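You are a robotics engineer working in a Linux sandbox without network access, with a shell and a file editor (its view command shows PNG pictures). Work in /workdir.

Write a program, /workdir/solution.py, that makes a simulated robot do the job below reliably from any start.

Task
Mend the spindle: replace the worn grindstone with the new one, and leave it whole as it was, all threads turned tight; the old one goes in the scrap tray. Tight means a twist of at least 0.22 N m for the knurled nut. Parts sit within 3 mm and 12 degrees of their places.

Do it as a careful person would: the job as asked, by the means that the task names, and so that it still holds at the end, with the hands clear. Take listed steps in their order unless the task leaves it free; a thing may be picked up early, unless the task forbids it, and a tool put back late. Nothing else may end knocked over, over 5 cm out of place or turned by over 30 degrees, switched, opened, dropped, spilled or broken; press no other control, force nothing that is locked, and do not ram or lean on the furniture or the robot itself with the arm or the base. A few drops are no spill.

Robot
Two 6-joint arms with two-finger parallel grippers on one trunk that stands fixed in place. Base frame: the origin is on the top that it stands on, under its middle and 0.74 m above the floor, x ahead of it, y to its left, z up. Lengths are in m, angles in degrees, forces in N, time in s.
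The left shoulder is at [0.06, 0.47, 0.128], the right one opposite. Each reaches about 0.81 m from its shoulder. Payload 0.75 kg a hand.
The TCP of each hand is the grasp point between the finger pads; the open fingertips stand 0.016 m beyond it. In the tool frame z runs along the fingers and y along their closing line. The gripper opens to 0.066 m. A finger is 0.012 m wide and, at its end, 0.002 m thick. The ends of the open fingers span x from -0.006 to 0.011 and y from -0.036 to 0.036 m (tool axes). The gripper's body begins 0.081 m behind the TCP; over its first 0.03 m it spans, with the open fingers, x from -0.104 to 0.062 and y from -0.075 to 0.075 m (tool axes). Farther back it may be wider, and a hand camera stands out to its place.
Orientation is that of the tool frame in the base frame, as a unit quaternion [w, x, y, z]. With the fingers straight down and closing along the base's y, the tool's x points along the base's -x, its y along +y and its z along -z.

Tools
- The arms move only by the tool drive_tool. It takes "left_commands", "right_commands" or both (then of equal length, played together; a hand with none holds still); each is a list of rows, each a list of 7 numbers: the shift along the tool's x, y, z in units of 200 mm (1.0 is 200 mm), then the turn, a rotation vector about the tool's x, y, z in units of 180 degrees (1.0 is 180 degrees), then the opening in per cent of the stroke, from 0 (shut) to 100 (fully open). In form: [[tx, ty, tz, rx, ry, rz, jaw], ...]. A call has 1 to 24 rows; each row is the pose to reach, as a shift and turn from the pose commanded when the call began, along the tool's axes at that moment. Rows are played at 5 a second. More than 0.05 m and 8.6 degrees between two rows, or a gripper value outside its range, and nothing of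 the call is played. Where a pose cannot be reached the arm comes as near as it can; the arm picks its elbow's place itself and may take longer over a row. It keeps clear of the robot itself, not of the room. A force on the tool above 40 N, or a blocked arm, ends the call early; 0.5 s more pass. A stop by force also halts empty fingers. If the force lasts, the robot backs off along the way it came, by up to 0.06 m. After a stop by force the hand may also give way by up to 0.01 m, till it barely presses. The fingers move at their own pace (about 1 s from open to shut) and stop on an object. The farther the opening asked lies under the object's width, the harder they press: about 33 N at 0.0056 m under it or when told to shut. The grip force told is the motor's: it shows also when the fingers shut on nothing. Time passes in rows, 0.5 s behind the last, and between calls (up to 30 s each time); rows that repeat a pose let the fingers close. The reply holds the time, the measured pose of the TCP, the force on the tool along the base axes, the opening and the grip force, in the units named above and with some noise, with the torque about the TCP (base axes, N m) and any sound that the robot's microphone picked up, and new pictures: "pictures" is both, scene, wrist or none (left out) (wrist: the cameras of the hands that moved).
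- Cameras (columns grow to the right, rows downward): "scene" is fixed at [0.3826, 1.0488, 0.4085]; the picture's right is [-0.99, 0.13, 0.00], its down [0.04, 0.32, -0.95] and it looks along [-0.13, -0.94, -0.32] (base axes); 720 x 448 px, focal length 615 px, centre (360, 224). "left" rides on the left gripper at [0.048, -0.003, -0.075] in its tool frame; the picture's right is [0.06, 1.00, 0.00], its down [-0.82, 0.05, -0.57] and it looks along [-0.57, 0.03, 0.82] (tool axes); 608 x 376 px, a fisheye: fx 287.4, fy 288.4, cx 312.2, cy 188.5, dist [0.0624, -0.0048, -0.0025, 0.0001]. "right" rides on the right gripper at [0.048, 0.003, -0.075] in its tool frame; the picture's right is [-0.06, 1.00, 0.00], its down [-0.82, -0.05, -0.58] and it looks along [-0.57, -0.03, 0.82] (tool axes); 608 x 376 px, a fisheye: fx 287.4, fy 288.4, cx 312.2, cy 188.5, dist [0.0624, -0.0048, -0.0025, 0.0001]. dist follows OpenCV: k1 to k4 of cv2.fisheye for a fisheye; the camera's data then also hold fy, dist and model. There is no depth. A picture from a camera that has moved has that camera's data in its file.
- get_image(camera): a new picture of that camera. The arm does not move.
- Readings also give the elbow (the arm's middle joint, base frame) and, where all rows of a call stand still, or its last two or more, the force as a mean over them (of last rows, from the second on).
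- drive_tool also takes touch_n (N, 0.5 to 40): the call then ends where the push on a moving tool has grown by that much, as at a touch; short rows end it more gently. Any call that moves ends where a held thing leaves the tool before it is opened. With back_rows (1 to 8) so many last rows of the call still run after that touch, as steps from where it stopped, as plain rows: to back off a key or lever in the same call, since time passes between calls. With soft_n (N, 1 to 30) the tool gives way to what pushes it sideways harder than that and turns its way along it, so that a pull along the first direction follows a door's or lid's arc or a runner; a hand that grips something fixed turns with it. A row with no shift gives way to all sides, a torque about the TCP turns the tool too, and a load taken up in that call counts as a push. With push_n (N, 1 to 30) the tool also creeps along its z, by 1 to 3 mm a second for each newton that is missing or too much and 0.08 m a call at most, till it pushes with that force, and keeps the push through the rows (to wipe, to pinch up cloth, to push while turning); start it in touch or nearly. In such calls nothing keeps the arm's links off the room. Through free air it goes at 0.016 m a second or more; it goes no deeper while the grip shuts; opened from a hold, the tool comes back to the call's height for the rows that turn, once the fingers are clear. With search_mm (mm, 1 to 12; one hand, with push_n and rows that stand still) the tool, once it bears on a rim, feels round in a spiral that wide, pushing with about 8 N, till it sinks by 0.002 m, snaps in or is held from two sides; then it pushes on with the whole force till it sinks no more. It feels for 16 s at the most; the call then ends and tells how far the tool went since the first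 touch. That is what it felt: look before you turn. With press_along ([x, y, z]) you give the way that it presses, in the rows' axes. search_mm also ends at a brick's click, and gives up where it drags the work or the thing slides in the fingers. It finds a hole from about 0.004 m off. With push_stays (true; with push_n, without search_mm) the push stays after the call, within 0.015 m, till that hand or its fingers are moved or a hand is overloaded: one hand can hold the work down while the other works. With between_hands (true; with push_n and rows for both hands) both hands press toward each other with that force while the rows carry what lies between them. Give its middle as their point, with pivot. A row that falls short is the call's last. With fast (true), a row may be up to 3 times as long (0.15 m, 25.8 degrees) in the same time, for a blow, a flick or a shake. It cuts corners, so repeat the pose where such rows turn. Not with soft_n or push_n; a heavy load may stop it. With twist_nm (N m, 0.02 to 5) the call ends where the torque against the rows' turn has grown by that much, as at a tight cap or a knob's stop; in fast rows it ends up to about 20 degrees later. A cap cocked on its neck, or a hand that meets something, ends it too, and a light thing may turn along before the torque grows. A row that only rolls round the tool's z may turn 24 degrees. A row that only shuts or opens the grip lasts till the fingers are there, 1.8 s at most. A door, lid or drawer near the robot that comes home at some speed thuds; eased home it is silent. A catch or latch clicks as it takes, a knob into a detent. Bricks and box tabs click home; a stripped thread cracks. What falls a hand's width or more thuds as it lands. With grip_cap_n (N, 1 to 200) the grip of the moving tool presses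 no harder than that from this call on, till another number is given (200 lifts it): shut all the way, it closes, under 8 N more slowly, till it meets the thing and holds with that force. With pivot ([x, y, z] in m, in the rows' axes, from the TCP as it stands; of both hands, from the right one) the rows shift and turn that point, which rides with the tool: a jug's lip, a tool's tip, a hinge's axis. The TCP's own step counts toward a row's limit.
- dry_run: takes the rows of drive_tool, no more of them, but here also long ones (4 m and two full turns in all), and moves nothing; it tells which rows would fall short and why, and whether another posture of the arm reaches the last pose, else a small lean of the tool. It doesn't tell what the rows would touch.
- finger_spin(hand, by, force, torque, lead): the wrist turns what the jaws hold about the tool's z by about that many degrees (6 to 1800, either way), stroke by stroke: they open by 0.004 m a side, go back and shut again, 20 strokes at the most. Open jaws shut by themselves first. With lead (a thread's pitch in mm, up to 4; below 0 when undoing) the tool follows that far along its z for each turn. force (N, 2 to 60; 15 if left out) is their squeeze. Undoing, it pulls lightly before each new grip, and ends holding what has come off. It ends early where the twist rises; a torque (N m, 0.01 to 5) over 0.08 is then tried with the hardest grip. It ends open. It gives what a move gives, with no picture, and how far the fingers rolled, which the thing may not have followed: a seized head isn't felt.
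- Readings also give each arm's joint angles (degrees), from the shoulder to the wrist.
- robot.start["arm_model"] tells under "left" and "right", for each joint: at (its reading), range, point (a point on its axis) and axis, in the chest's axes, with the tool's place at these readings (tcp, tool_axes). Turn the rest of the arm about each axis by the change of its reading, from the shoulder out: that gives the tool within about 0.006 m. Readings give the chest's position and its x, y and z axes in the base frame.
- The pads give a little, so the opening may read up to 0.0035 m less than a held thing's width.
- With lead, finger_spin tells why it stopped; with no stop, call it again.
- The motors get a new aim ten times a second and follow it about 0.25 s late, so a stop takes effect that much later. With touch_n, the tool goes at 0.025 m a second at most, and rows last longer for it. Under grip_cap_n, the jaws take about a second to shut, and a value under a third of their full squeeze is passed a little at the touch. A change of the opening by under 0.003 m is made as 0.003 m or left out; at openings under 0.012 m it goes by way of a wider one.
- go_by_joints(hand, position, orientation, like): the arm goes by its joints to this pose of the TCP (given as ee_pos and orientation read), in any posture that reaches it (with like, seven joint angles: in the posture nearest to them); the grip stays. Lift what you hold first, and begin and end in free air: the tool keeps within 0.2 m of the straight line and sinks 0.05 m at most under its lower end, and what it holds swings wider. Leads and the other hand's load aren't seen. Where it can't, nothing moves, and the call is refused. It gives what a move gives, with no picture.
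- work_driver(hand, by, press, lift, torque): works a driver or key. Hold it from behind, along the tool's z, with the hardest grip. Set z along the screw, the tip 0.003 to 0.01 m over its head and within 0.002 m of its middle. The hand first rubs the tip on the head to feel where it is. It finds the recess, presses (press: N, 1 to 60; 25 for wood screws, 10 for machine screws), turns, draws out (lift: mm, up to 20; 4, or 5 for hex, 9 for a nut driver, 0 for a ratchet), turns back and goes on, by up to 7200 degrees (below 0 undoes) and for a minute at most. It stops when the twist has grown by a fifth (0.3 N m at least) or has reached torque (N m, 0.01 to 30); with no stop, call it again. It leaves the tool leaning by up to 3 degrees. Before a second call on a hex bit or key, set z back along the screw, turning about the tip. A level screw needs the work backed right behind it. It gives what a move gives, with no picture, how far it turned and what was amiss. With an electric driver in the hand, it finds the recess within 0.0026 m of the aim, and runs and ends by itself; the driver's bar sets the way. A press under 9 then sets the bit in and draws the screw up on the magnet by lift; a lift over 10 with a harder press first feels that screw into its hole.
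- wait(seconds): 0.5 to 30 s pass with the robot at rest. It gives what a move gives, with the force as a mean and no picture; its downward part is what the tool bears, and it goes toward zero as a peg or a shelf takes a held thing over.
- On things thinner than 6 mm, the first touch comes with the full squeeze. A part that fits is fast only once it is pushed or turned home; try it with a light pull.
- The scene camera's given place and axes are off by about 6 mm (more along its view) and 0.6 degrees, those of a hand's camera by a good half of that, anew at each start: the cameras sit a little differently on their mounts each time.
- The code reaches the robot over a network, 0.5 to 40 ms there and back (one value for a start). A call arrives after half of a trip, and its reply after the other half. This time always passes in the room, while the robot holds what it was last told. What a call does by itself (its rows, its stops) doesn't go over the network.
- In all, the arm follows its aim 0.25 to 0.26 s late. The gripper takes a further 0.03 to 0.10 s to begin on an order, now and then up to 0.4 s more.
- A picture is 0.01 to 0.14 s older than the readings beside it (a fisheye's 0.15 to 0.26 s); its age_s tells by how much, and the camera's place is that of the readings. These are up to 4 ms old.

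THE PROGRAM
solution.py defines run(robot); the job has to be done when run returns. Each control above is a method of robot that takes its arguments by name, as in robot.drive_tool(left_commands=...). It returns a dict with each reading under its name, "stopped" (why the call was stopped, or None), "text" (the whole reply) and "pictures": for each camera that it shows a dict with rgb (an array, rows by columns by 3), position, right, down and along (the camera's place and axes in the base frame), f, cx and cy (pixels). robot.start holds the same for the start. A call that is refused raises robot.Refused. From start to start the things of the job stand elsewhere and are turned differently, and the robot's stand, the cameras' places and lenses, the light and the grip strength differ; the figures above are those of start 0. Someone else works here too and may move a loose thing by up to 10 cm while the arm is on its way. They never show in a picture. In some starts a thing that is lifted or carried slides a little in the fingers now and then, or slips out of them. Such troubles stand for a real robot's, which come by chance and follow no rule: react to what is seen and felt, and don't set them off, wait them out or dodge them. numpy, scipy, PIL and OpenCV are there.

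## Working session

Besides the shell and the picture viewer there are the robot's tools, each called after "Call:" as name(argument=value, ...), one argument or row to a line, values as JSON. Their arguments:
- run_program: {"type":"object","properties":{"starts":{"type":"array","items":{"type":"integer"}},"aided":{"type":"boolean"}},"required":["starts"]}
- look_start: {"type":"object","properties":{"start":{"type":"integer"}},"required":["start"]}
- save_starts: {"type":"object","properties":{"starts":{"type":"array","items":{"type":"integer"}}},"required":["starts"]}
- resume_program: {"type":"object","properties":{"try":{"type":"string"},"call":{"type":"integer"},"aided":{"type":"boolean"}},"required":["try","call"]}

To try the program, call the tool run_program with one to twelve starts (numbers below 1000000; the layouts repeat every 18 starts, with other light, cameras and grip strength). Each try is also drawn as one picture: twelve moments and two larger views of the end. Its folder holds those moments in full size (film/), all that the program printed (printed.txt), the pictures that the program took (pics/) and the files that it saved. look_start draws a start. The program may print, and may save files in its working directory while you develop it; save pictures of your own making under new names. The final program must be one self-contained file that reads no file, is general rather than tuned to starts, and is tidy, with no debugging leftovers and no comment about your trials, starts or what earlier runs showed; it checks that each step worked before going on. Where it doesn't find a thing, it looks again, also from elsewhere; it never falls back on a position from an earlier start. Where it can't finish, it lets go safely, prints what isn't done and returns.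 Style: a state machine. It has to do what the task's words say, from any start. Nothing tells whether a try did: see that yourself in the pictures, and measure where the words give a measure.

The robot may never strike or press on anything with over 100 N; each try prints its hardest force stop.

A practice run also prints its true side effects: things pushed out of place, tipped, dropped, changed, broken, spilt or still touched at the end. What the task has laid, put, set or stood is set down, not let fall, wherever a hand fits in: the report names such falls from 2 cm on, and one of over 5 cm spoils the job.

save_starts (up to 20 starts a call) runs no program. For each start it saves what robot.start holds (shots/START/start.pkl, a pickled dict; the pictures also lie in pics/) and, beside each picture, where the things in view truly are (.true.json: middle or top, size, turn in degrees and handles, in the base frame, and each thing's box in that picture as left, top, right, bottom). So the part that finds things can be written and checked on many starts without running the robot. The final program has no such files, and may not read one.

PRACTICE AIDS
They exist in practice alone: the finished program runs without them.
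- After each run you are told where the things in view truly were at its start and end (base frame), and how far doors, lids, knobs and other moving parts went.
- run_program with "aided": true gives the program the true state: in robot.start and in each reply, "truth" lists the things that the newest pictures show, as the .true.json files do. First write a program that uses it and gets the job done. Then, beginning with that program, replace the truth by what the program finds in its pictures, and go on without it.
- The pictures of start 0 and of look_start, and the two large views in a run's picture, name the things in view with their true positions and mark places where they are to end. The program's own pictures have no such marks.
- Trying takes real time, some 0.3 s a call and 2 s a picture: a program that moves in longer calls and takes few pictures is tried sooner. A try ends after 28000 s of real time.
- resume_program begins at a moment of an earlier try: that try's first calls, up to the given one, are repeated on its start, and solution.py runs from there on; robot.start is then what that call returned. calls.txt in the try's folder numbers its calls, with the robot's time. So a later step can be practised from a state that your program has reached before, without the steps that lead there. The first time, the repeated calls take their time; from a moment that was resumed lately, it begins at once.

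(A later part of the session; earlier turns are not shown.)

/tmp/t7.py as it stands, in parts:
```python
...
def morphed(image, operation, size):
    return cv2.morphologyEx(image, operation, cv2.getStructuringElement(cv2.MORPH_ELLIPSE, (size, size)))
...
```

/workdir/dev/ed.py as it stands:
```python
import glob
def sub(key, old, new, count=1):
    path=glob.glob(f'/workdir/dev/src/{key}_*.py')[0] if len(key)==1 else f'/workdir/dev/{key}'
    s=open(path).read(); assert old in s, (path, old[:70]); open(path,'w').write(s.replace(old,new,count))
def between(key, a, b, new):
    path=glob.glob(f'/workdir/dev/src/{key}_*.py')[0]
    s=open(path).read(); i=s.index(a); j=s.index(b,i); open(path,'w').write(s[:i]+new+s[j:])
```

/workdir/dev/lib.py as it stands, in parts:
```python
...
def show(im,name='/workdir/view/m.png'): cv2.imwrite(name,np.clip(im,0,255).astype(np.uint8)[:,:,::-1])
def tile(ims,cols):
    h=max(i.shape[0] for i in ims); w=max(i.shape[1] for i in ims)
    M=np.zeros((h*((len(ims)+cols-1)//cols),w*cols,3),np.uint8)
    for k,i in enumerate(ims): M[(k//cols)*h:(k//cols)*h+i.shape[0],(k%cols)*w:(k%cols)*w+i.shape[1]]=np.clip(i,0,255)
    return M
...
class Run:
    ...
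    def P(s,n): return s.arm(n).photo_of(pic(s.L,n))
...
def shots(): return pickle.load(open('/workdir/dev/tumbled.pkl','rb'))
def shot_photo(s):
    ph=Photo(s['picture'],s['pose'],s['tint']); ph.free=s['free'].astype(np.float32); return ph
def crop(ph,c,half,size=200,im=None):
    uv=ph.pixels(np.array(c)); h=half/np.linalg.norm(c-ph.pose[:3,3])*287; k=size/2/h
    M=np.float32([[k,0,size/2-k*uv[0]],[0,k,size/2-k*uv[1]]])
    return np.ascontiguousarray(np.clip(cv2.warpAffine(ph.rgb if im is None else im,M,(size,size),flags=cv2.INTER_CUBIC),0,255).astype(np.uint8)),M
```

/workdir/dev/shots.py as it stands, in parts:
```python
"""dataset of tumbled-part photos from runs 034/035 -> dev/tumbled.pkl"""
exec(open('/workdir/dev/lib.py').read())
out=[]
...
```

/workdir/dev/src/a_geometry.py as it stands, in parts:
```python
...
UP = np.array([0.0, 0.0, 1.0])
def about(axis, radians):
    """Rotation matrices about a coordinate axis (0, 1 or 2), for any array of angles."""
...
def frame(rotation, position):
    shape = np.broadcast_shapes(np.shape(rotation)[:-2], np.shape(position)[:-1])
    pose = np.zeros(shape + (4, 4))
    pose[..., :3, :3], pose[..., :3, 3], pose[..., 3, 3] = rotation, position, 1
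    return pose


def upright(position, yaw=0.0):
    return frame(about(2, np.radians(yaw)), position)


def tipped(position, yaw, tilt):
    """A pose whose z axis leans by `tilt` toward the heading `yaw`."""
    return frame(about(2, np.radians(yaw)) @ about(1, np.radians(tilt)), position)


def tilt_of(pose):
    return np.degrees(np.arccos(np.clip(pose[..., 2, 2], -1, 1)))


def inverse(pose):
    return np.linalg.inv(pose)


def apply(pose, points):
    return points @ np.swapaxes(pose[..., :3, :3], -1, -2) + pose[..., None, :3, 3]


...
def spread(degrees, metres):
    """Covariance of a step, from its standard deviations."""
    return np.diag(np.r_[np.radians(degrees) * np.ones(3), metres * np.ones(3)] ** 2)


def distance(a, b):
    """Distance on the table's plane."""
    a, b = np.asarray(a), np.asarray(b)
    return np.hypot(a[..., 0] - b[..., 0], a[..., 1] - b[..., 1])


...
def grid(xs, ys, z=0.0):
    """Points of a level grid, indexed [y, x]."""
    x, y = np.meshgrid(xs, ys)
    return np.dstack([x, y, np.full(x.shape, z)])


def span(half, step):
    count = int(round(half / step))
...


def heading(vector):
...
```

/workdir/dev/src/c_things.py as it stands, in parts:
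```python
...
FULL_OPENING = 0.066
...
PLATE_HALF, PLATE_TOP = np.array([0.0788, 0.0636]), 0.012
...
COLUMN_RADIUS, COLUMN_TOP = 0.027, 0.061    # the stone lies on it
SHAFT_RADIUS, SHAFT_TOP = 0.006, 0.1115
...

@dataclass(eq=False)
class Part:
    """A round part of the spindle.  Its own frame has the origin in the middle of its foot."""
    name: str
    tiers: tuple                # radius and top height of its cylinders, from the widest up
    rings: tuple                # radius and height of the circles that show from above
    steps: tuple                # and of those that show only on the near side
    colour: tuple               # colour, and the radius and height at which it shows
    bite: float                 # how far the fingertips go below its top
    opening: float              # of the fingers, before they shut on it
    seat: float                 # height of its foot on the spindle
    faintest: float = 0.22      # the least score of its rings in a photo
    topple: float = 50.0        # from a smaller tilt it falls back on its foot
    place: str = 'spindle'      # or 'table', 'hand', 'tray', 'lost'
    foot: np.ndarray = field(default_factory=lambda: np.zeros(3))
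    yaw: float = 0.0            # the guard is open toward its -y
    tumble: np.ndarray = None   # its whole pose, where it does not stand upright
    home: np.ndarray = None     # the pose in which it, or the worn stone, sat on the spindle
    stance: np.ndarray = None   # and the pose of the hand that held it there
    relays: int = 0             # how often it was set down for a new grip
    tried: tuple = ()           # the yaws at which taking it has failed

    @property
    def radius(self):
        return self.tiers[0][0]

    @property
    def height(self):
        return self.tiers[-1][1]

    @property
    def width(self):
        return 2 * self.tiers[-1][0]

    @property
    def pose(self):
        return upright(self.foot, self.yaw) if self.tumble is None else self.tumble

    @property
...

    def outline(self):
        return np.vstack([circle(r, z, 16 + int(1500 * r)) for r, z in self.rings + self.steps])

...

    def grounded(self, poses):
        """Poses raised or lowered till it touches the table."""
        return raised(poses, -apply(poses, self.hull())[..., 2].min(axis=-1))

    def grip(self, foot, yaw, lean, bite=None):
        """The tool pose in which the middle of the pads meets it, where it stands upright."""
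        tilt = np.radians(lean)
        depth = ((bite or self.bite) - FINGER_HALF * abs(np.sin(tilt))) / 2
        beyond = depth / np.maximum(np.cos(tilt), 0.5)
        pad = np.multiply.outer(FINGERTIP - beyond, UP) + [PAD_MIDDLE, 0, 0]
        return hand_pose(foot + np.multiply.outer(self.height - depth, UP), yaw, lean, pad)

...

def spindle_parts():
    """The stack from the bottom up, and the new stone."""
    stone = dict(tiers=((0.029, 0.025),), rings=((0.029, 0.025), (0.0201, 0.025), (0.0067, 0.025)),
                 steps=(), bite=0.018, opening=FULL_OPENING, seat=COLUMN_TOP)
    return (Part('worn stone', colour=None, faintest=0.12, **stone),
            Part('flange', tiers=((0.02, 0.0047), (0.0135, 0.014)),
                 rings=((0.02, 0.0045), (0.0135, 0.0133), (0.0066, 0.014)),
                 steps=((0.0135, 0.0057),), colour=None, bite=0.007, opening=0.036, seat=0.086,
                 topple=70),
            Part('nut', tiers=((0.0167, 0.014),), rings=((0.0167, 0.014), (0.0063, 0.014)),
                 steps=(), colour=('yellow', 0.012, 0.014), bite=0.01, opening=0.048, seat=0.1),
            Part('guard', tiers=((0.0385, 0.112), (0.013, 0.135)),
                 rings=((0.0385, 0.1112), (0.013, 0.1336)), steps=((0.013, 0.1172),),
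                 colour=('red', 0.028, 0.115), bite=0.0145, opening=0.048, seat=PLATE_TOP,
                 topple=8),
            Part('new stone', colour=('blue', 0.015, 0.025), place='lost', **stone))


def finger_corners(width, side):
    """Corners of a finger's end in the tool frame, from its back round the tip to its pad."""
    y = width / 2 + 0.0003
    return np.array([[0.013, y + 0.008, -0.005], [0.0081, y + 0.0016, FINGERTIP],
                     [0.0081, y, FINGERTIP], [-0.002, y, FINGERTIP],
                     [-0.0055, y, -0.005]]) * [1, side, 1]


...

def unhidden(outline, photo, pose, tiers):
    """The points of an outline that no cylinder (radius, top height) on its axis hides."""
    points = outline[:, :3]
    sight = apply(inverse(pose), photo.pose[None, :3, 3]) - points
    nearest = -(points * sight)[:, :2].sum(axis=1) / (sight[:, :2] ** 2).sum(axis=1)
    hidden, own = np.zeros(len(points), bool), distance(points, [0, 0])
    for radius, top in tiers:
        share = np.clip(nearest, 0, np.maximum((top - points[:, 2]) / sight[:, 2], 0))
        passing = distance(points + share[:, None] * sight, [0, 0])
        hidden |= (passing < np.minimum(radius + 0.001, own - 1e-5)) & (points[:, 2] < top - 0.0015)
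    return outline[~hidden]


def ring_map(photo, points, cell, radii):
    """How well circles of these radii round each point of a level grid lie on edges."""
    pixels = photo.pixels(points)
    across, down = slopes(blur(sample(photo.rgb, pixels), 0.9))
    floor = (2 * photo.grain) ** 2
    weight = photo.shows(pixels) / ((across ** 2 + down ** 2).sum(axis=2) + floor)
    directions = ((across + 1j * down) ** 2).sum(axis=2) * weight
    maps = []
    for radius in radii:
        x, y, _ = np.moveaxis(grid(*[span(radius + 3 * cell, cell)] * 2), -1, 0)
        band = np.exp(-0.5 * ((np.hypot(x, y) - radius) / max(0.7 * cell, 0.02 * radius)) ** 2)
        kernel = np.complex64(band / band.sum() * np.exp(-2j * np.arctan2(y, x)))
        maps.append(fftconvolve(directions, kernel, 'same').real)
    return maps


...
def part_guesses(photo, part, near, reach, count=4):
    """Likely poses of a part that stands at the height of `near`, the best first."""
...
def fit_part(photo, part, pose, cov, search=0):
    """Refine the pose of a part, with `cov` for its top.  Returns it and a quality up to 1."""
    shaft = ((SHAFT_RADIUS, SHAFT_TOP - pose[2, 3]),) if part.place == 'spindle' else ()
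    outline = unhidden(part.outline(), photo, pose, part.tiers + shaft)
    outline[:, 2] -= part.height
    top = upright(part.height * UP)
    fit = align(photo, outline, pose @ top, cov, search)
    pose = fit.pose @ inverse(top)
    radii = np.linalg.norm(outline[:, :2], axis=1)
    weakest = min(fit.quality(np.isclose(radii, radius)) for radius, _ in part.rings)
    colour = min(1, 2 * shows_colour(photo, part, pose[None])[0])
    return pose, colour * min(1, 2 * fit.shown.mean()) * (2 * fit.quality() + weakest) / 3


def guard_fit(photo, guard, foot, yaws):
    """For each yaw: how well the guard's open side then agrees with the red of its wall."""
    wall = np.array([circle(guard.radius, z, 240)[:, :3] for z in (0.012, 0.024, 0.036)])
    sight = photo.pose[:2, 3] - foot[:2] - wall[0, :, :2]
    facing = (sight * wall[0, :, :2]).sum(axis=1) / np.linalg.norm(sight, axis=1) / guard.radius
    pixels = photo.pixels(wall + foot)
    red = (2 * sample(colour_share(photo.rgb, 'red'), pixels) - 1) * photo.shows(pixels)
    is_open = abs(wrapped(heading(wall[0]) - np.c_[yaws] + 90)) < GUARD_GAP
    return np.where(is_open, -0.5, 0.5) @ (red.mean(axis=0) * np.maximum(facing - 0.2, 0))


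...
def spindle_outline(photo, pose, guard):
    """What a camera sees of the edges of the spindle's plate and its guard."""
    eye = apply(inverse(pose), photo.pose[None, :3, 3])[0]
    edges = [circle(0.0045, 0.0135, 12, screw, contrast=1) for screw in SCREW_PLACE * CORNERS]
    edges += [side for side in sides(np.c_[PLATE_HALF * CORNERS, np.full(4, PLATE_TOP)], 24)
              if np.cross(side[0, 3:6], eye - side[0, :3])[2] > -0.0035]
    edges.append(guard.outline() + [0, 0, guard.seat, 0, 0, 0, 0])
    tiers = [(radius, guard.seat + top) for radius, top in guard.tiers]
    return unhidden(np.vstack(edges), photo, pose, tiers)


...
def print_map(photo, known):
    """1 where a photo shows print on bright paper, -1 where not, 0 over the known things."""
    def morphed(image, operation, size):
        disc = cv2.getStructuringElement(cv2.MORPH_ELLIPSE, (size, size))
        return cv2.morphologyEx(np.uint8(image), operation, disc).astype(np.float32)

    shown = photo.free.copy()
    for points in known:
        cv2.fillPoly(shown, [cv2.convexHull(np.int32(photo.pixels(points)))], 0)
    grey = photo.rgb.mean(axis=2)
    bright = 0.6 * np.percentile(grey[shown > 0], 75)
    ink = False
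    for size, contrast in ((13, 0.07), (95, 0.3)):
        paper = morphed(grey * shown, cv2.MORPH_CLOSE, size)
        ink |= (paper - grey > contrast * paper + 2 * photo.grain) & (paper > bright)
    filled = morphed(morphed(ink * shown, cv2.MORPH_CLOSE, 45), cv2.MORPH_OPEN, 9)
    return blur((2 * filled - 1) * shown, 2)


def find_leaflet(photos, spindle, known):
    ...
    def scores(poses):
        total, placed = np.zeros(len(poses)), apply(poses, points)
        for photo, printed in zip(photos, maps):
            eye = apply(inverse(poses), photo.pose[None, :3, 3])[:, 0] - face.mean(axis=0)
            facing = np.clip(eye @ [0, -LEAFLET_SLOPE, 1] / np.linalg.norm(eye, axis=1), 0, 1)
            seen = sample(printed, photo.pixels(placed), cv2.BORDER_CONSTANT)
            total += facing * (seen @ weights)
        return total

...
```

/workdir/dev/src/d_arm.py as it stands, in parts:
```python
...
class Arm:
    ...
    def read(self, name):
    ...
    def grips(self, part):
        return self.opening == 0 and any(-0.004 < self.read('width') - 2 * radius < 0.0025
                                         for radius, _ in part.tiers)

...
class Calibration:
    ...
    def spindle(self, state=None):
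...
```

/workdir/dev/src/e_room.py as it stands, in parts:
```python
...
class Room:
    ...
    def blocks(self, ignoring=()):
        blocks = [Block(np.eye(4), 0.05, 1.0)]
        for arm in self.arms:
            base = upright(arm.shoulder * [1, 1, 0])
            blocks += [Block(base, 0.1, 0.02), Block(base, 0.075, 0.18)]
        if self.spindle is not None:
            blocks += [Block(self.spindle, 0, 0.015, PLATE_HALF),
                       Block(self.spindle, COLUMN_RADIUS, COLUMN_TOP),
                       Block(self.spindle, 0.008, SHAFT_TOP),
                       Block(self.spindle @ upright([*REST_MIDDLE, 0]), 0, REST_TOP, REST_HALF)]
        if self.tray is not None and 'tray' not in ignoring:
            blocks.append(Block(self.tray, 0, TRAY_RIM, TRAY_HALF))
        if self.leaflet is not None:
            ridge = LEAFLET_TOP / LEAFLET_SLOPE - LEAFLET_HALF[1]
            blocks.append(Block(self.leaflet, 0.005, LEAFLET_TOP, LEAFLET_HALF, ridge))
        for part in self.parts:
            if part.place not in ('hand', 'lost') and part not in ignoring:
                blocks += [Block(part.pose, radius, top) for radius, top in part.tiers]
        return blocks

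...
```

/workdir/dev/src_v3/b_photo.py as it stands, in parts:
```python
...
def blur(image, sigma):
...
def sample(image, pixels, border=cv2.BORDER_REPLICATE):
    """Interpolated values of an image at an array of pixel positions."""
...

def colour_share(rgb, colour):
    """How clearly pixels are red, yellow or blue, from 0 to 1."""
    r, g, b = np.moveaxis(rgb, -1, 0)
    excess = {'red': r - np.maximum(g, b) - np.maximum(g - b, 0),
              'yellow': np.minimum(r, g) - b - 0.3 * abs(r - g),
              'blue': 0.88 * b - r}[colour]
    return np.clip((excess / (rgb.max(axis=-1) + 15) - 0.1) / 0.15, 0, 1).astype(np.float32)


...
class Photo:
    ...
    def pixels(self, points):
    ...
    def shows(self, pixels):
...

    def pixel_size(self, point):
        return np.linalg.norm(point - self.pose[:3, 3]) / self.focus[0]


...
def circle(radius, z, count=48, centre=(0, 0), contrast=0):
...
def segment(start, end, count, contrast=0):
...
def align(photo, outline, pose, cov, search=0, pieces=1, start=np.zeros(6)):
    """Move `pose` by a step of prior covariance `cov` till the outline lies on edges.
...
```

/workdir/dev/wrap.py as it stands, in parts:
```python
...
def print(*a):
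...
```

View /workdir/view/m.png

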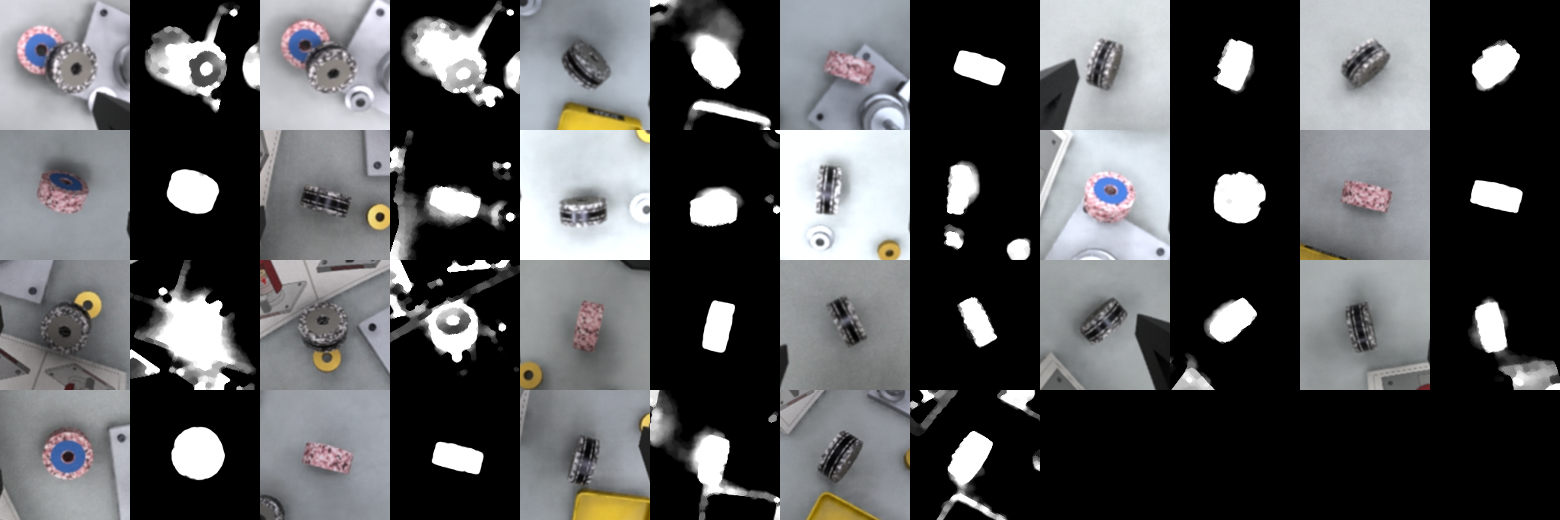

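```bash
cd /workdir && cat > /tmp/e2.py <<'E'
exec(open('/workdir/dev/ed.py').read())
sub('b', '''def colour_share(rgb, colour):
    """How clearly pixels are red, yellow or blue, from 0 to 1."""
    r, g, b = np.moveaxis(rgb, -1, 0)
    excess = {'red': r - np.maximum(g, b) - np.maximum(g - b, 0),
''', '''def morphed(image, operation, size):
    disc = cv2.getStructuringElement(cv2.MORPH_ELLIPSE, (size, size))
    return cv2.morphologyEx(image, operation, disc)


def colour_share(rgb, colour):
    """How clearly pixels have a colour, from 0 to 1."""
    r, g, b = np.moveaxis(rgb, -1, 0)
    excess = {'red': r - np.maximum(g, b) - np.maximum(g - b, 0),
              'pink': 2.7 * (r - g - np.maximum(g - b, 0)),
''')
between('c', '''@dataclass(eq=False)
class Part:''', '''    @property
    def pose(self):''', '''@dataclass(eq=False)
class Part:
    """A round part of the spindle.  Its own frame has the origin in the middle of its foot."""
    name: str
    tiers: tuple                # radius, bottom and top of its cylinders, from the foot up
    rings: tuple                # radius and height of the circles that show from above,
    steps: tuple                # of those that show only on the near side,
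    under: tuple                # and of those that show from other sides
    colour: tuple               # colour of its top, and the radius and height at which it shows
    surface: str                # what tells it from the table however it lies
    bite: float                 # how far the fingertips go below its top
    opening: float              # of the fingers, before they shut on it
    seat: float                 # height of its foot on the spindle
    tilts: tuple                # at which it may come to rest after a fall
    topple: float = 50.0        # from a smaller tilt it falls back on its foot
    faintest: float = 0.22      # the least score of its rings in a photo
    place: str = 'spindle'      # or 'table', 'hand', 'tray', 'lost'
    foot: np.ndarray = field(default_factory=lambda: np.zeros(3))
    yaw: float = 0.0            # the guard is open toward its -y
    tumble: np.ndarray = None   # its whole pose, where it does not stand upright
    home: np.ndarray = None     # the pose in which it, or the worn stone, sat on the spindle
    stance: np.ndarray = None   # and the pose of the hand that held it there
    relays: int = 0             # how often it was set down for a new grip
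    tried: tuple = ()           # the yaws at which taking it has failed

    @property
    def radius(self):
        return max(self.tiers)[0]

    @property
    def height(self):
        return self.tiers[-1][2]

    @property
    def width(self):
        return 2 * self.tiers[-1][0]

''')
between('c', '''    def outline(self):''', '''    def grounded(''', '''    def outline(self, circles=()):
        circles += self.rings + self.steps
        return np.vstack([circle(radius, z, 16 + int(1500 * radius)) for radius, z in circles])

    def edges(self, eye):
        """All of its outline that shows from a point of its own frame."""
        edges = [self.outline(self.under)]
        for radius, bottom, top in self.tiers:
            cosine = radius / distance(eye, [0, 0])
            for side in (-1, 1) if cosine < 0.7 else ():
                x, y, _ = radius * about(2, np.radians(heading(eye)) + side * np.arccos(cosine))[:, 0]
                edges.append(segment([x, y, bottom], [x, y, top], int((top - bottom) / 0.003) + 1))
        return unhidden(np.vstack(edges), eye, self.tiers)

    def hull(self):
        """Points on the rims of its cylinders."""
        return np.vstack([circle(r, z, 16)[:, :3] for r, *ends in self.tiers for z in ends])

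''')
between('c', '''def spindle_parts():''', '''def finger_corners(''', '''def spindle_parts():
    """The stack from the bottom up, and the new stone."""
    circles = (0.029, 0.0201, 0.0067)
    stone = dict(tiers=((0.029, 0, 0.025),), rings=tuple((r, 0.025) for r in circles), steps=(),
                 under=tuple((r, 0) for r in circles), bite=0.018, opening=FULL_OPENING,
                 seat=COLUMN_TOP, tilts=(0, 20, 90))
    return (Part('worn stone', colour=None, surface='speckled', faintest=0.12, **stone),
            Part('flange', tiers=((0.02, 0, 0.0047), (0.0135, 0.0047, 0.014)),
                 rings=((0.02, 0.0045), (0.0135, 0.0133), (0.0066, 0.014)),
                 steps=((0.0135, 0.0057),), under=((0.02, 0), (0.0066, 0)), colour=None,
                 surface=None, bite=0.007, opening=0.036, seat=0.086,
                 tilts=(0, 25, 130, 155, 180), topple=70),
            Part('nut', tiers=((0.012, 0, 0.0035), (0.0167, 0.0035, 0.014)),
                 rings=((0.0167, 0.014), (0.0063, 0.014)), steps=(),
                 under=((0.0167, 0.0035), (0.012, 0.0035), (0.012, 0), (0.0063, 0)),
                 colour=('yellow', 0.012, 0.014), surface='yellow', bite=0.01, opening=0.048,
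                 seat=0.1, tilts=(0, 25, 90, 155, 180)),
            Part('guard', tiers=((0.038, 0, 0.112), (0.013, 0.112, 0.135)),
                 rings=((0.0385, 0.1112), (0.013, 0.1336)), steps=((0.013, 0.1172),),
                 under=((0.038, 0),), colour=('red', 0.028, 0.115), surface='red', bite=0.0145,
                 opening=0.048, seat=PLATE_TOP, tilts=(0, 25, 55, 80, 90), topple=8),
            Part('new stone', colour=('blue', 0.015, 0.025), surface='pink', place='lost', **stone))


''')
between('c', '''def unhidden(''', '''def ring_map(''', '''def unhidden(outline, eye, tiers):
    """The points of an outline that no cylinder (radius, bottom, top) on its axis hides."""
    points = outline[:, :3]
    sight = eye - points
    nearest = -(points * sight)[:, :2].sum(axis=1) / (sight[:, :2] ** 2).sum(axis=1)
    hidden, own = np.zeros(len(points), bool), distance(points, [0, 0])
    for radius, bottom, top in tiers:
        levels = np.c_[[bottom + 0.0015, top - 0.0015]]
        enter, leave = np.sort((levels - points[:, 2]) / sight[:, 2], axis=0)
        share = np.clip(nearest, np.maximum(enter, 0), leave)
        passing = distance(points + share[:, None] * sight, [0, 0])
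        hidden |= (leave > 0) & (passing < np.clip(own - 1e-5, radius - 1e-5, radius + 0.001))
    return outline[~hidden]


''')
sub('b', '''    def pixel_size(self, point):''', '''    def eye(self, pose):
        """The camera's place in the frame of a pose."""
        return (inverse(pose) @ self.pose)[..., :3, 3]

    def pixel_size(self, point):''')
sub('c', '''    shaft = ((SHAFT_RADIUS, SHAFT_TOP - pose[2, 3]),) if part.place == 'spindle' else ()
    outline = unhidden(part.outline(), photo, pose, part.tiers + shaft)
''', '''    shaft = ((SHAFT_RADIUS, 0, SHAFT_TOP - pose[2, 3]),) if part.place == 'spindle' else ()
    outline = unhidden(part.outline(), photo.eye(pose), part.tiers + shaft)
''')
sub('c', '''    eye = apply(inverse(pose), photo.pose[None, :3, 3])[0]
''', '''    eye = photo.eye(pose)
''')
sub('c', '''    tiers = [(radius, guard.seat + top) for radius, top in guard.tiers]
    return unhidden(np.vstack(edges), photo, pose, tiers)''', '''    return unhidden(np.vstack(edges), eye, np.add(guard.tiers, [0, 0, guard.seat]))''')
sub('c', '''apply(inverse(poses), photo.pose[None, :3, 3])[:, 0] - face''', '''photo.eye(poses) - face''')
sub('c', '''    def morphed(image, operation, size):
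        disc = cv2.getStructuringElement(cv2.MORPH_ELLIPSE, (size, size))
        return cv2.morphologyEx(np.uint8(image), operation, disc).astype(np.float32)

''', '')
sub('c', '''paper = morphed(grey * shown, cv2.MORPH_CLOSE, size)''', '''paper = np.float32(morphed(np.uint8(grey * shown), cv2.MORPH_CLOSE, size))''')
sub('c', '''morphed(morphed(ink * shown, cv2''', '''morphed(morphed(np.uint8(ink * shown), cv2''')
sub('c', '''blur((2 * filled - 1) * shown, 2)''', '''blur((2.0 * filled - 1) * shown, 2)''')
sub('c', '''def guard_fit(''', '''def surface_map(photo, surface):
    """1 where a photo shows a kind of surface, -1 where not, and 0 where it shows nothing."""
    grey = photo.rgb.mean(axis=2)
    if surface == 'speckled':
        high, low = (morphed(grey, way, 9) for way in (cv2.MORPH_CLOSE, cv2.MORPH_OPEN))
        share = np.clip(((high - low) / (high + 10) - 0.08) / 0.12, 0, 1) * photo.free
    elif surface == 'black':
        share = np.clip((0.6 - grey / np.median(grey)) / 0.15, 0, 1)
        share -= colour_share(photo.rgb, 'red') * (share - 0.5)
    else:
        colours = ('pink', 'blue') if surface == 'pink' else (surface,)
        share = np.max([colour_share(blur(photo.rgb, 1.2), colour) for colour in colours], axis=0)
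    share = morphed(morphed(share, cv2.MORPH_CLOSE, 9), cv2.MORPH_OPEN, 7)
    return (2 * share - 1) * photo.free


def lying_guesses(photo, part, near, reach):
    """Poses in which a part would cover a patch of its surface, for each of its likely tilts."""
    size = np.cbrt(part.radius ** 2 * part.height)
    cell, half = size / 16, int(28 + 12 * part.height / size)
    points = grid(*[span(reach + half * cell, cell)] * 2, 0.7 * part.radius) + near
    surfaces = (part.surface, 'black' if part.surface == 'red' else part.surface)
    maps = [sample(surface_map(photo, surface), photo.pixels(points), cv2.BORDER_CONSTANT)
            for surface in surfaces]
    patches = blur(np.maximum(maps[0], 0), 10) - blur(np.maximum(maps[0], 0), 24)
    patches[distance(points, near) > reach] = 0
    peaks = np.argwhere((patches == cv2.dilate(patches, np.ones((25, 25)))) & (patches > 0.15))
    eye, guesses = photo.pose[:3, 3], []
    for y, x in sorted(peaks, key=lambda peak: -patches[tuple(peak)])[:3]:
        point = points[y, x]
        windows = [cv2.getRectSubPix(each, (2 * half + 1,) * 2, (int(x), int(y))) for each in maps]
        for tilt in part.tilts:
            found = []
            for pose in part.rests(point * [1, 1, 0] + near[2] * UP, tilt, 10):
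                sight = apply(pose, part.hull()) - eye
                shade = eye + sight * (point - eye)[2] / sight[:, 2:]
                shade = (shade - shade.mean(axis=0))[:, :2] / cell + half - 14, shade.mean(axis=0)
                cover = 0
                for window, rims in zip(windows, np.split(shade[0], len(part.tiers))):
                    shape = np.zeros((2 * half - 27,) * 2, np.float32)
                    cv2.fillConvexPoly(shape, cv2.convexHull(np.int32(rims.round())), 1)
                    cover = cover + cv2.matchTemplate(window, shape, cv2.TM_CCORR)
                _, best, _, shift = cv2.minMaxLoc(cover)
                found.append((best, upright(point - shade[1] + cell * np.r_[np.subtract(shift, 14), 0]) @ pose))
            scores = np.array([score for score, _ in found])
            for ends in np.split(np.roll(np.arange(len(found)), len(found) // 4 - np.argmax(scores)), min(2, len(found))):
                if scores[ends].max() > 100:
                    guesses.append(found[ends[np.argmax(scores[ends])]])
    return guesses


def fit_lying(photos, part, pose, cov, search=8):
    """Refine any pose of a part in some photos.  Returns it, a quality, and a weight of proof."""
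    middle, fits = upright(part.height / 2 * UP), []
    for photo in photos * 2:
        outline = part.edges(photo.eye(pose))
        outline[:, 2] -= part.height / 2
        fits.append(align(photo, outline, pose @ middle, cov, search))
        pose = fits[-1].pose @ inverse(middle)
        if len(photos) > 1:
            cov = fits[-1].cov + spread([1.5, 1.5, 0.1], 0.003)
    match, shown = (np.concatenate(values) for values in
                    zip(*[(fit.match, fit.shown) for fit in fits[len(photos):]]))
    quality = match.sum() / max(shown.sum(), 0.7 * len(shown))
    return pose, quality, match.sum() - 0.4 * shown.sum()


def find_lying(photos, part, near, reach, verbose=False):
    """The pose of a part that may lie any way up at the height of `near`; None if none shows."""
    guesses = []
    for photo in photos:
        for _, pose in part_guesses(photo, part, near, reach, 2):
            guesses += [rest for tilt in part.tilts if abs(tilt - 90) > 35 and part.height < part.radius or not tilt
                        for rest in part.rests(pose[:3, 3], tilt, 90)]
        if part.surface:
            guesses += [pose for _, pose in lying_guesses(photo, part, near, reach)]
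    found = [fit_lying(photos, part, pose, spread([7, 7, 0.1], 0.005)) for pose in guesses]
    if verbose:
        for g, (p, q, w) in zip(guesses, found): print('  t0 %.0f y0 %.0f -> t %.0f y %.0f z %.0f q %.2f w %.0f' % (tilt_of(g), heading(g[:3, 2]), tilt_of(p), heading(p[:3, 2]), 1e3 * apply(p, part.hull())[:, 2].min(), q, w), np.round(1e3 * (p[:3, 3] - near)))
    return max(found, key=lambda fit: fit[2], default=None)


def guard_fit(''')
sub('c', '''    def grip(self, foot''', '''    def rests(self, point, tilt, step):
        """Poses in which it rests at a tilt over a point, for headings `step` degrees apart."""
        poses = tipped(np.zeros(3), np.arange(0, 360, step if tilt % 180 else 360), tilt)
        return upright(point) @ self.grounded(poses @ upright(-self.height / 2 * UP))

    def grip(self, foot''')
sub('d', '''                                         for radius, _ in part.tiers)''', '''                                         for radius, _, _ in part.tiers)''')
sub('e', '''for radius, top in part.tiers]''', '''for radius, _, top in part.tiers]''')
E
python3 /tmp/e2.py; cat > dev/t_lying.py <<'E'
"""two-photo examination on the dataset; python3 t_lying.py part [pics]"""
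exec(open('/workdir/dev/lib.py').read())
import time, multiprocessing as mp
cv2.setNumThreads(1)
parts={p.name:p for p in spindle_parts()}
S=shots(); groups={}
for s in S: groups.setdefault((s['run'],s['part'],tuple(s['truth']['centre'])),[]).append(s)
def work(g):
    part=parts[g[0]['part']]; c=np.array(g[0]['truth']['centre']); out=[]; t0=time.time()
    for ss,near,reach in (([g[0]],c*[1,1,0]+[.05,.05,0],.2),(g[-2:],c*[1,1,0]+[.01,.01,0],.04)):
        phs=[shot_photo(s) for s in ss]; r=find_lying(phs,part,near,reach); ph=phs[-1]
        im,M=crop(ph,c,.1 if part.name=='guard' else part.radius*1.8,160); txt='none'
        if r:
            p,q,w=r; uv=ph.pixels(apply(p,part.edges(ph.eye(p))[:,:3]))@M[:,:2].T+M[:,2]
            for u in uv: cv2.circle(im,tuple(int(round(x)) for x in np.clip(u,-999,999)),1,(0,255,0),-1)
            e=1e3*(apply(p,[part.height/2*UP])[0]-c); txt="t%3.0f y%4.0f q%.2f w%4.0f e%4.0f,%4.0f,%3.0f"%(tilt_of(p),heading(p[:3,2]),q,w,*e)
        cv2.putText(im,f"{g[0]['run'][9:]}/{ss[-1]['n']} t{g[0]['truth']['tilt']}",(2,14),0,.45,(0,0,255),1); out.append((txt,im))
    return f"{g[0]['run'][9:]:>3}/{g[0]['n']} {part.name:10} t{g[0]['truth']['tilt']:3} | {out[0][0]:40} | {out[1][0]} {time.time()-t0:.0f}s",[o[1] for o in out]
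G=[g for g in groups.values() if any(k in g[0]['part'] for k in sys.argv[1].split(',')) and len(g)>2]; G.sort(key=lambda g:g[0]['part'])
with mp.Pool(8) as P: R=P.map(work,G)
for t,_ in R: print(t)
show(tile([i for _,ims in R for i in ims],10))
E
nproc; python3 dev/t_lying.py guard,stone,flange,nut
```

```text
2
100/351 flange     t  0 | t  3 y  94 q0.88 w  75 e   2,   5, -0    | t  2 y -89 q0.79 w 123 e   5,   8,  4 81s
103/356 flange     t 21 | t 21 y -47 q0.87 w  73 e  -3,   0, -3    | t 21 y -46 q0.77 w 112 e  -1,   1,  2 87s
104/355 flange     t  0 | t  2 y-160 q0.91 w  70 e   3,   5, -1    | t  1 y-127 q0.84 w 138 e   9,   7, -1 82s
107/325 flange     t180 | t 23 y  -1 q0.57 w  27 e  34, -73, -2    | t177 y  35 q0.80 w  77 e  16,   8, 11 86s
 90/345 flange     t175 | t170 y 149 q0.69 w  25 e 235,  50, -2    | t175 y -96 q0.73 w  62 e   3,   1, -2 84s
 93/403 flange     t  0 | t  1 y -81 q0.87 w  71 e   2,   1, -2    | t  1 y -32 q0.88 w 150 e   2,   3,  1 86s
 94/345 flange     t180 | t176 y -72 q1.00 w  58 e   4,  -3, -1    | t178 y -65 q0.97 w 108 e   4,  -2,  3 81s
 95/327 flange     t  0 | t150 y  69 q0.68 w  29 e 118,  61,-72    | t121 y 111 q0.57 w  37 e -11,  19,-45 88s
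 97/355 flange     t  8 | t  8 y 154 q0.93 w  81 e   7,   2,  1    | t  9 y 153 q0.90 w 158 e   7,   3, -1 81s
100/554 guard      t 90 | t 88 y  43 q0.78 w  93 e  -0,  -1, -7    | t 89 y  43 q0.82 w 203 e   1,   1, -0 49s
102/432 guard      t 80 | t 85 y 136 q0.66 w  46 e   1,   3, -2    | t 84 y 134 q0.76 w 170 e   2,   8, -5 69s
103/477 guard      t 90 | t 92 y -83 q0.81 w  75 e  -4,  -2, -3    | t 93 y -83 q0.80 w 176 e  -3,   1, -1 72s
104/483 guard      t 90 | t 91 y  90 q0.81 w  84 e   3,   3, -1    | t 88 y  90 q0.81 w 174 e   1,   1, -3 68s
107/453 guard      t 90 | t 89 y -32 q0.67 w  45 e  10,   8, -2    | t 88 y -31 q0.71 w 138 e  10,   5, -4 72s
 90/451 guard      t 80 | t 80 y 106 q0.67 w  51 e   1,   0, -5    | t 83 y 105 q0.81 w 177 e   4,   0,  0 68s
 94/449 guard      t 53 | t 53 y -18 q0.79 w  71 e   2,  -2,  0    | t 53 y -18 q0.85 w 216 e   2,  -1,  1 71s
 97/467 guard      t 90 | t 91 y 124 q0.86 w  70 e   7,   3,  3    | t 90 y 125 q0.78 w 167 e   4,   3, -5 72s
102/329 new stone  t 90 | t 98 y -23 q0.70 w  60 e   1,   9, -9    | t 86 y 156 q0.67 w 102 e   1,  -0,-11 30s
104/312 new stone  t 90 | t 84 y 121 q0.76 w  73 e   5,   2,-18    | t 91 y 120 q0.76 w 130 e   5,  -0, -4 33s
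107/367 new stone  t 21 | t 21 y 139 q0.93 w  91 e   4,   3,  0    | t 21 y 135 q0.92 w 180 e   4,   3,  1 63s
 90/313 new stone  t 90 | t 94 y -40 q0.83 w  85 e   1,   3, -5    | t 89 y 140 q0.82 w 150 e  -0,   0,  1 26s
 93/369 new stone  t 90 | t 88 y-153 q0.76 w  73 e   5,  -1, -9    | t 90 y-150 q0.75 w 132 e   3,   2, -3 26s
 95/393 new stone  t180 | t  9 y 138 q0.93 w  88 e  -0,  -2, -4    | t  1 y  60 q0.93 w 181 e  -4,  -1, -0 63s
 97/306 new stone  t 90 | t 91 y 119 q0.83 w  77 e   6,  -1, -2    | t 90 y -60 q0.80 w 142 e   4,   3, -3 32s
100/203 nut        t 90 | t 87 y 100 q0.86 w  51 e  -4,   2, -0    | t 87 y 100 q0.78 w  87 e  -3,   3, -1 119s
100/248 nut        t180 | t  8 y  43 q1.00 w  54 e  -6,   3, -4    | t179 y 106 q0.79 w 113 e  -3,   4,  2 106s
103/258 nut        t 90 | t 82 y-102 q0.78 w  77 e  -3,   3,  3    | t 89 y  81 q0.75 w  91 e  -4,   3,  4 99s
103/307 nut        t180 | t169 y  -7 q0.76 w  53 e   0,   3, -5    | t179 y -93 q0.75 w 104 e  -3,   2,  2 89s
104/197 nut        t 90 | t 95 y-151 q0.83 w  91 e   6,   4,  6    | t 91 y-150 q0.83 w 104 e   5,   4,  8 114s
104/243 nut        t180 | t179 y -77 q0.87 w  59 e   5,   3,  6    | t179 y  20 q0.79 w 114 e   8,   6,  4 108s
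 90/210 nut        t 90 | t 88 y  99 q0.88 w 101 e   4,   1,  9    | t 90 y 100 q0.80 w  98 e   0,   1,  2 116s
 90/253 nut        t180 | t 73 y -44 q0.79 w  56 e  77, -48, 11    | t179 y -59 q0.78 w 114 e   3,   0, -1 109s
 92/215 nut        t 90 | t 90 y-151 q0.66 w  33 e  -6,   2,  2    | t 91 y-150 q0.84 w 109 e  -4,   2,  5 116s
 93/255 nut        t 90 | t 97 y  32 q0.80 w  84 e   1,   1,  5    | t 89 y  30 q0.74 w  81 e   4,   7, -0 92s
 95/210 nut        t 90 | t 91 y 109 q0.77 w  52 e  -6,   2, -0    | t 93 y 112 q0.84 w 136 e  -3,  -0,  6 107s
 95/253 nut        t180 | t  3 y-112 q0.99 w  52 e  -8,   1, -4    | t179 y-120 q0.76 w 106 e  -9,   1, -0 115s
 97/216 nut        t 90 | t 91 y 121 q0.80 w  57 e   5,   1,  4    | t 91 y 123 q0.81 w 105 e   4,   2,  3 89s
 97/266 nut        t180 | t172 y-165 q0.79 w  54 e   2,   1, -4    | t180 y  61 q0.84 w 131 e   4,   2,  1 115s
100/497 nut        t  0 | t  3 y -50 q1.00 w  54 e   0,   7,  3    | t  1 y-148 q0.88 w  89 e   2,   7,  2 104s
103/440 nut        t 90 | t 90 y  35 q0.75 w  48 e  -3,   2,  1    | t 90 y  36 q0.85 w 111 e  -4,   4,  2 95s
104/446 nut        t180 | t178 y 106 q0.85 w  56 e   5,   4,  3    | t178 y  22 q0.80 w 116 e   2,   4,  2 114s
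 90/416 nut        t180 | t168 y-152 q0.78 w  54 e  -2,  -2, -5    | t179 y-177 q0.77 w 110 e   2,   1,  1 53s
 95/431 nut        t  0 | t 11 y  59 q1.00 w  55 e  -7,  -3, -4    | t  1 y-112 q0.98 w 108 e  -5,   2, -1 107s
 97/424 nut        t180 | t178 y  40 q0.77 w  55 e   8,   5, -2    | t178 y  62 q0.80 w 118 e   5,   3,  1 32s
100/416 worn stone t158 | t 87 y  33 q0.55 w  30 e  -9,  -4, -3    | t 21 y  31 q0.74 w 119 e   5,   5,  1 50s
102/260 worn stone t 90 | t 89 y -69 q0.66 w  47 e  -2,   5, -2    | t 21 y-102 q0.52 w  40 e  -1,   5, -6 51s
103/324 worn stone t 90 | t 90 y -31 q0.60 w  35 e  -0,   2, -2    | t 92 y -29 q0.67 w 103 e  -0,   4, -7 46s
104/392 worn stone t 90 | t 82 y-169 q0.86 w  68 e  45,-116, -3    | t 90 y  27 q0.70 w 105 e   7,   6,  4 54s
107/294 worn stone t 90 | t 88 y  45 q0.61 w  38 e  16,   8, -3    | t 91 y  41 q0.77 w 141 e  18,  10, -1 51s
 90/379 worn stone t 18 | t 12 y -56 q0.69 w  51 e   3,   1,  5    | t 14 y -62 q0.74 w 117 e   2,   2, -1 46s
 94/306 worn stone t 90 | t 30 y  32 q0.60 w  34 e  -2,  -6, -5    | t 90 y-149 q0.61 w  78 e  -1,  -7, -1 50s
 95/274 worn stone t 90 | t 90 y  49 q0.60 w  36 e  -5,  -4, -2    | t 88 y-130 q0.82 w 152 e  -1,  -4, -2 29s
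 97/392 worn stone t 90 | t 86 y 128 q0.78 w  77 e   5,   5, -5    | t 90 y -51 q0.69 w 103 e   6,   1,  0 54s
```

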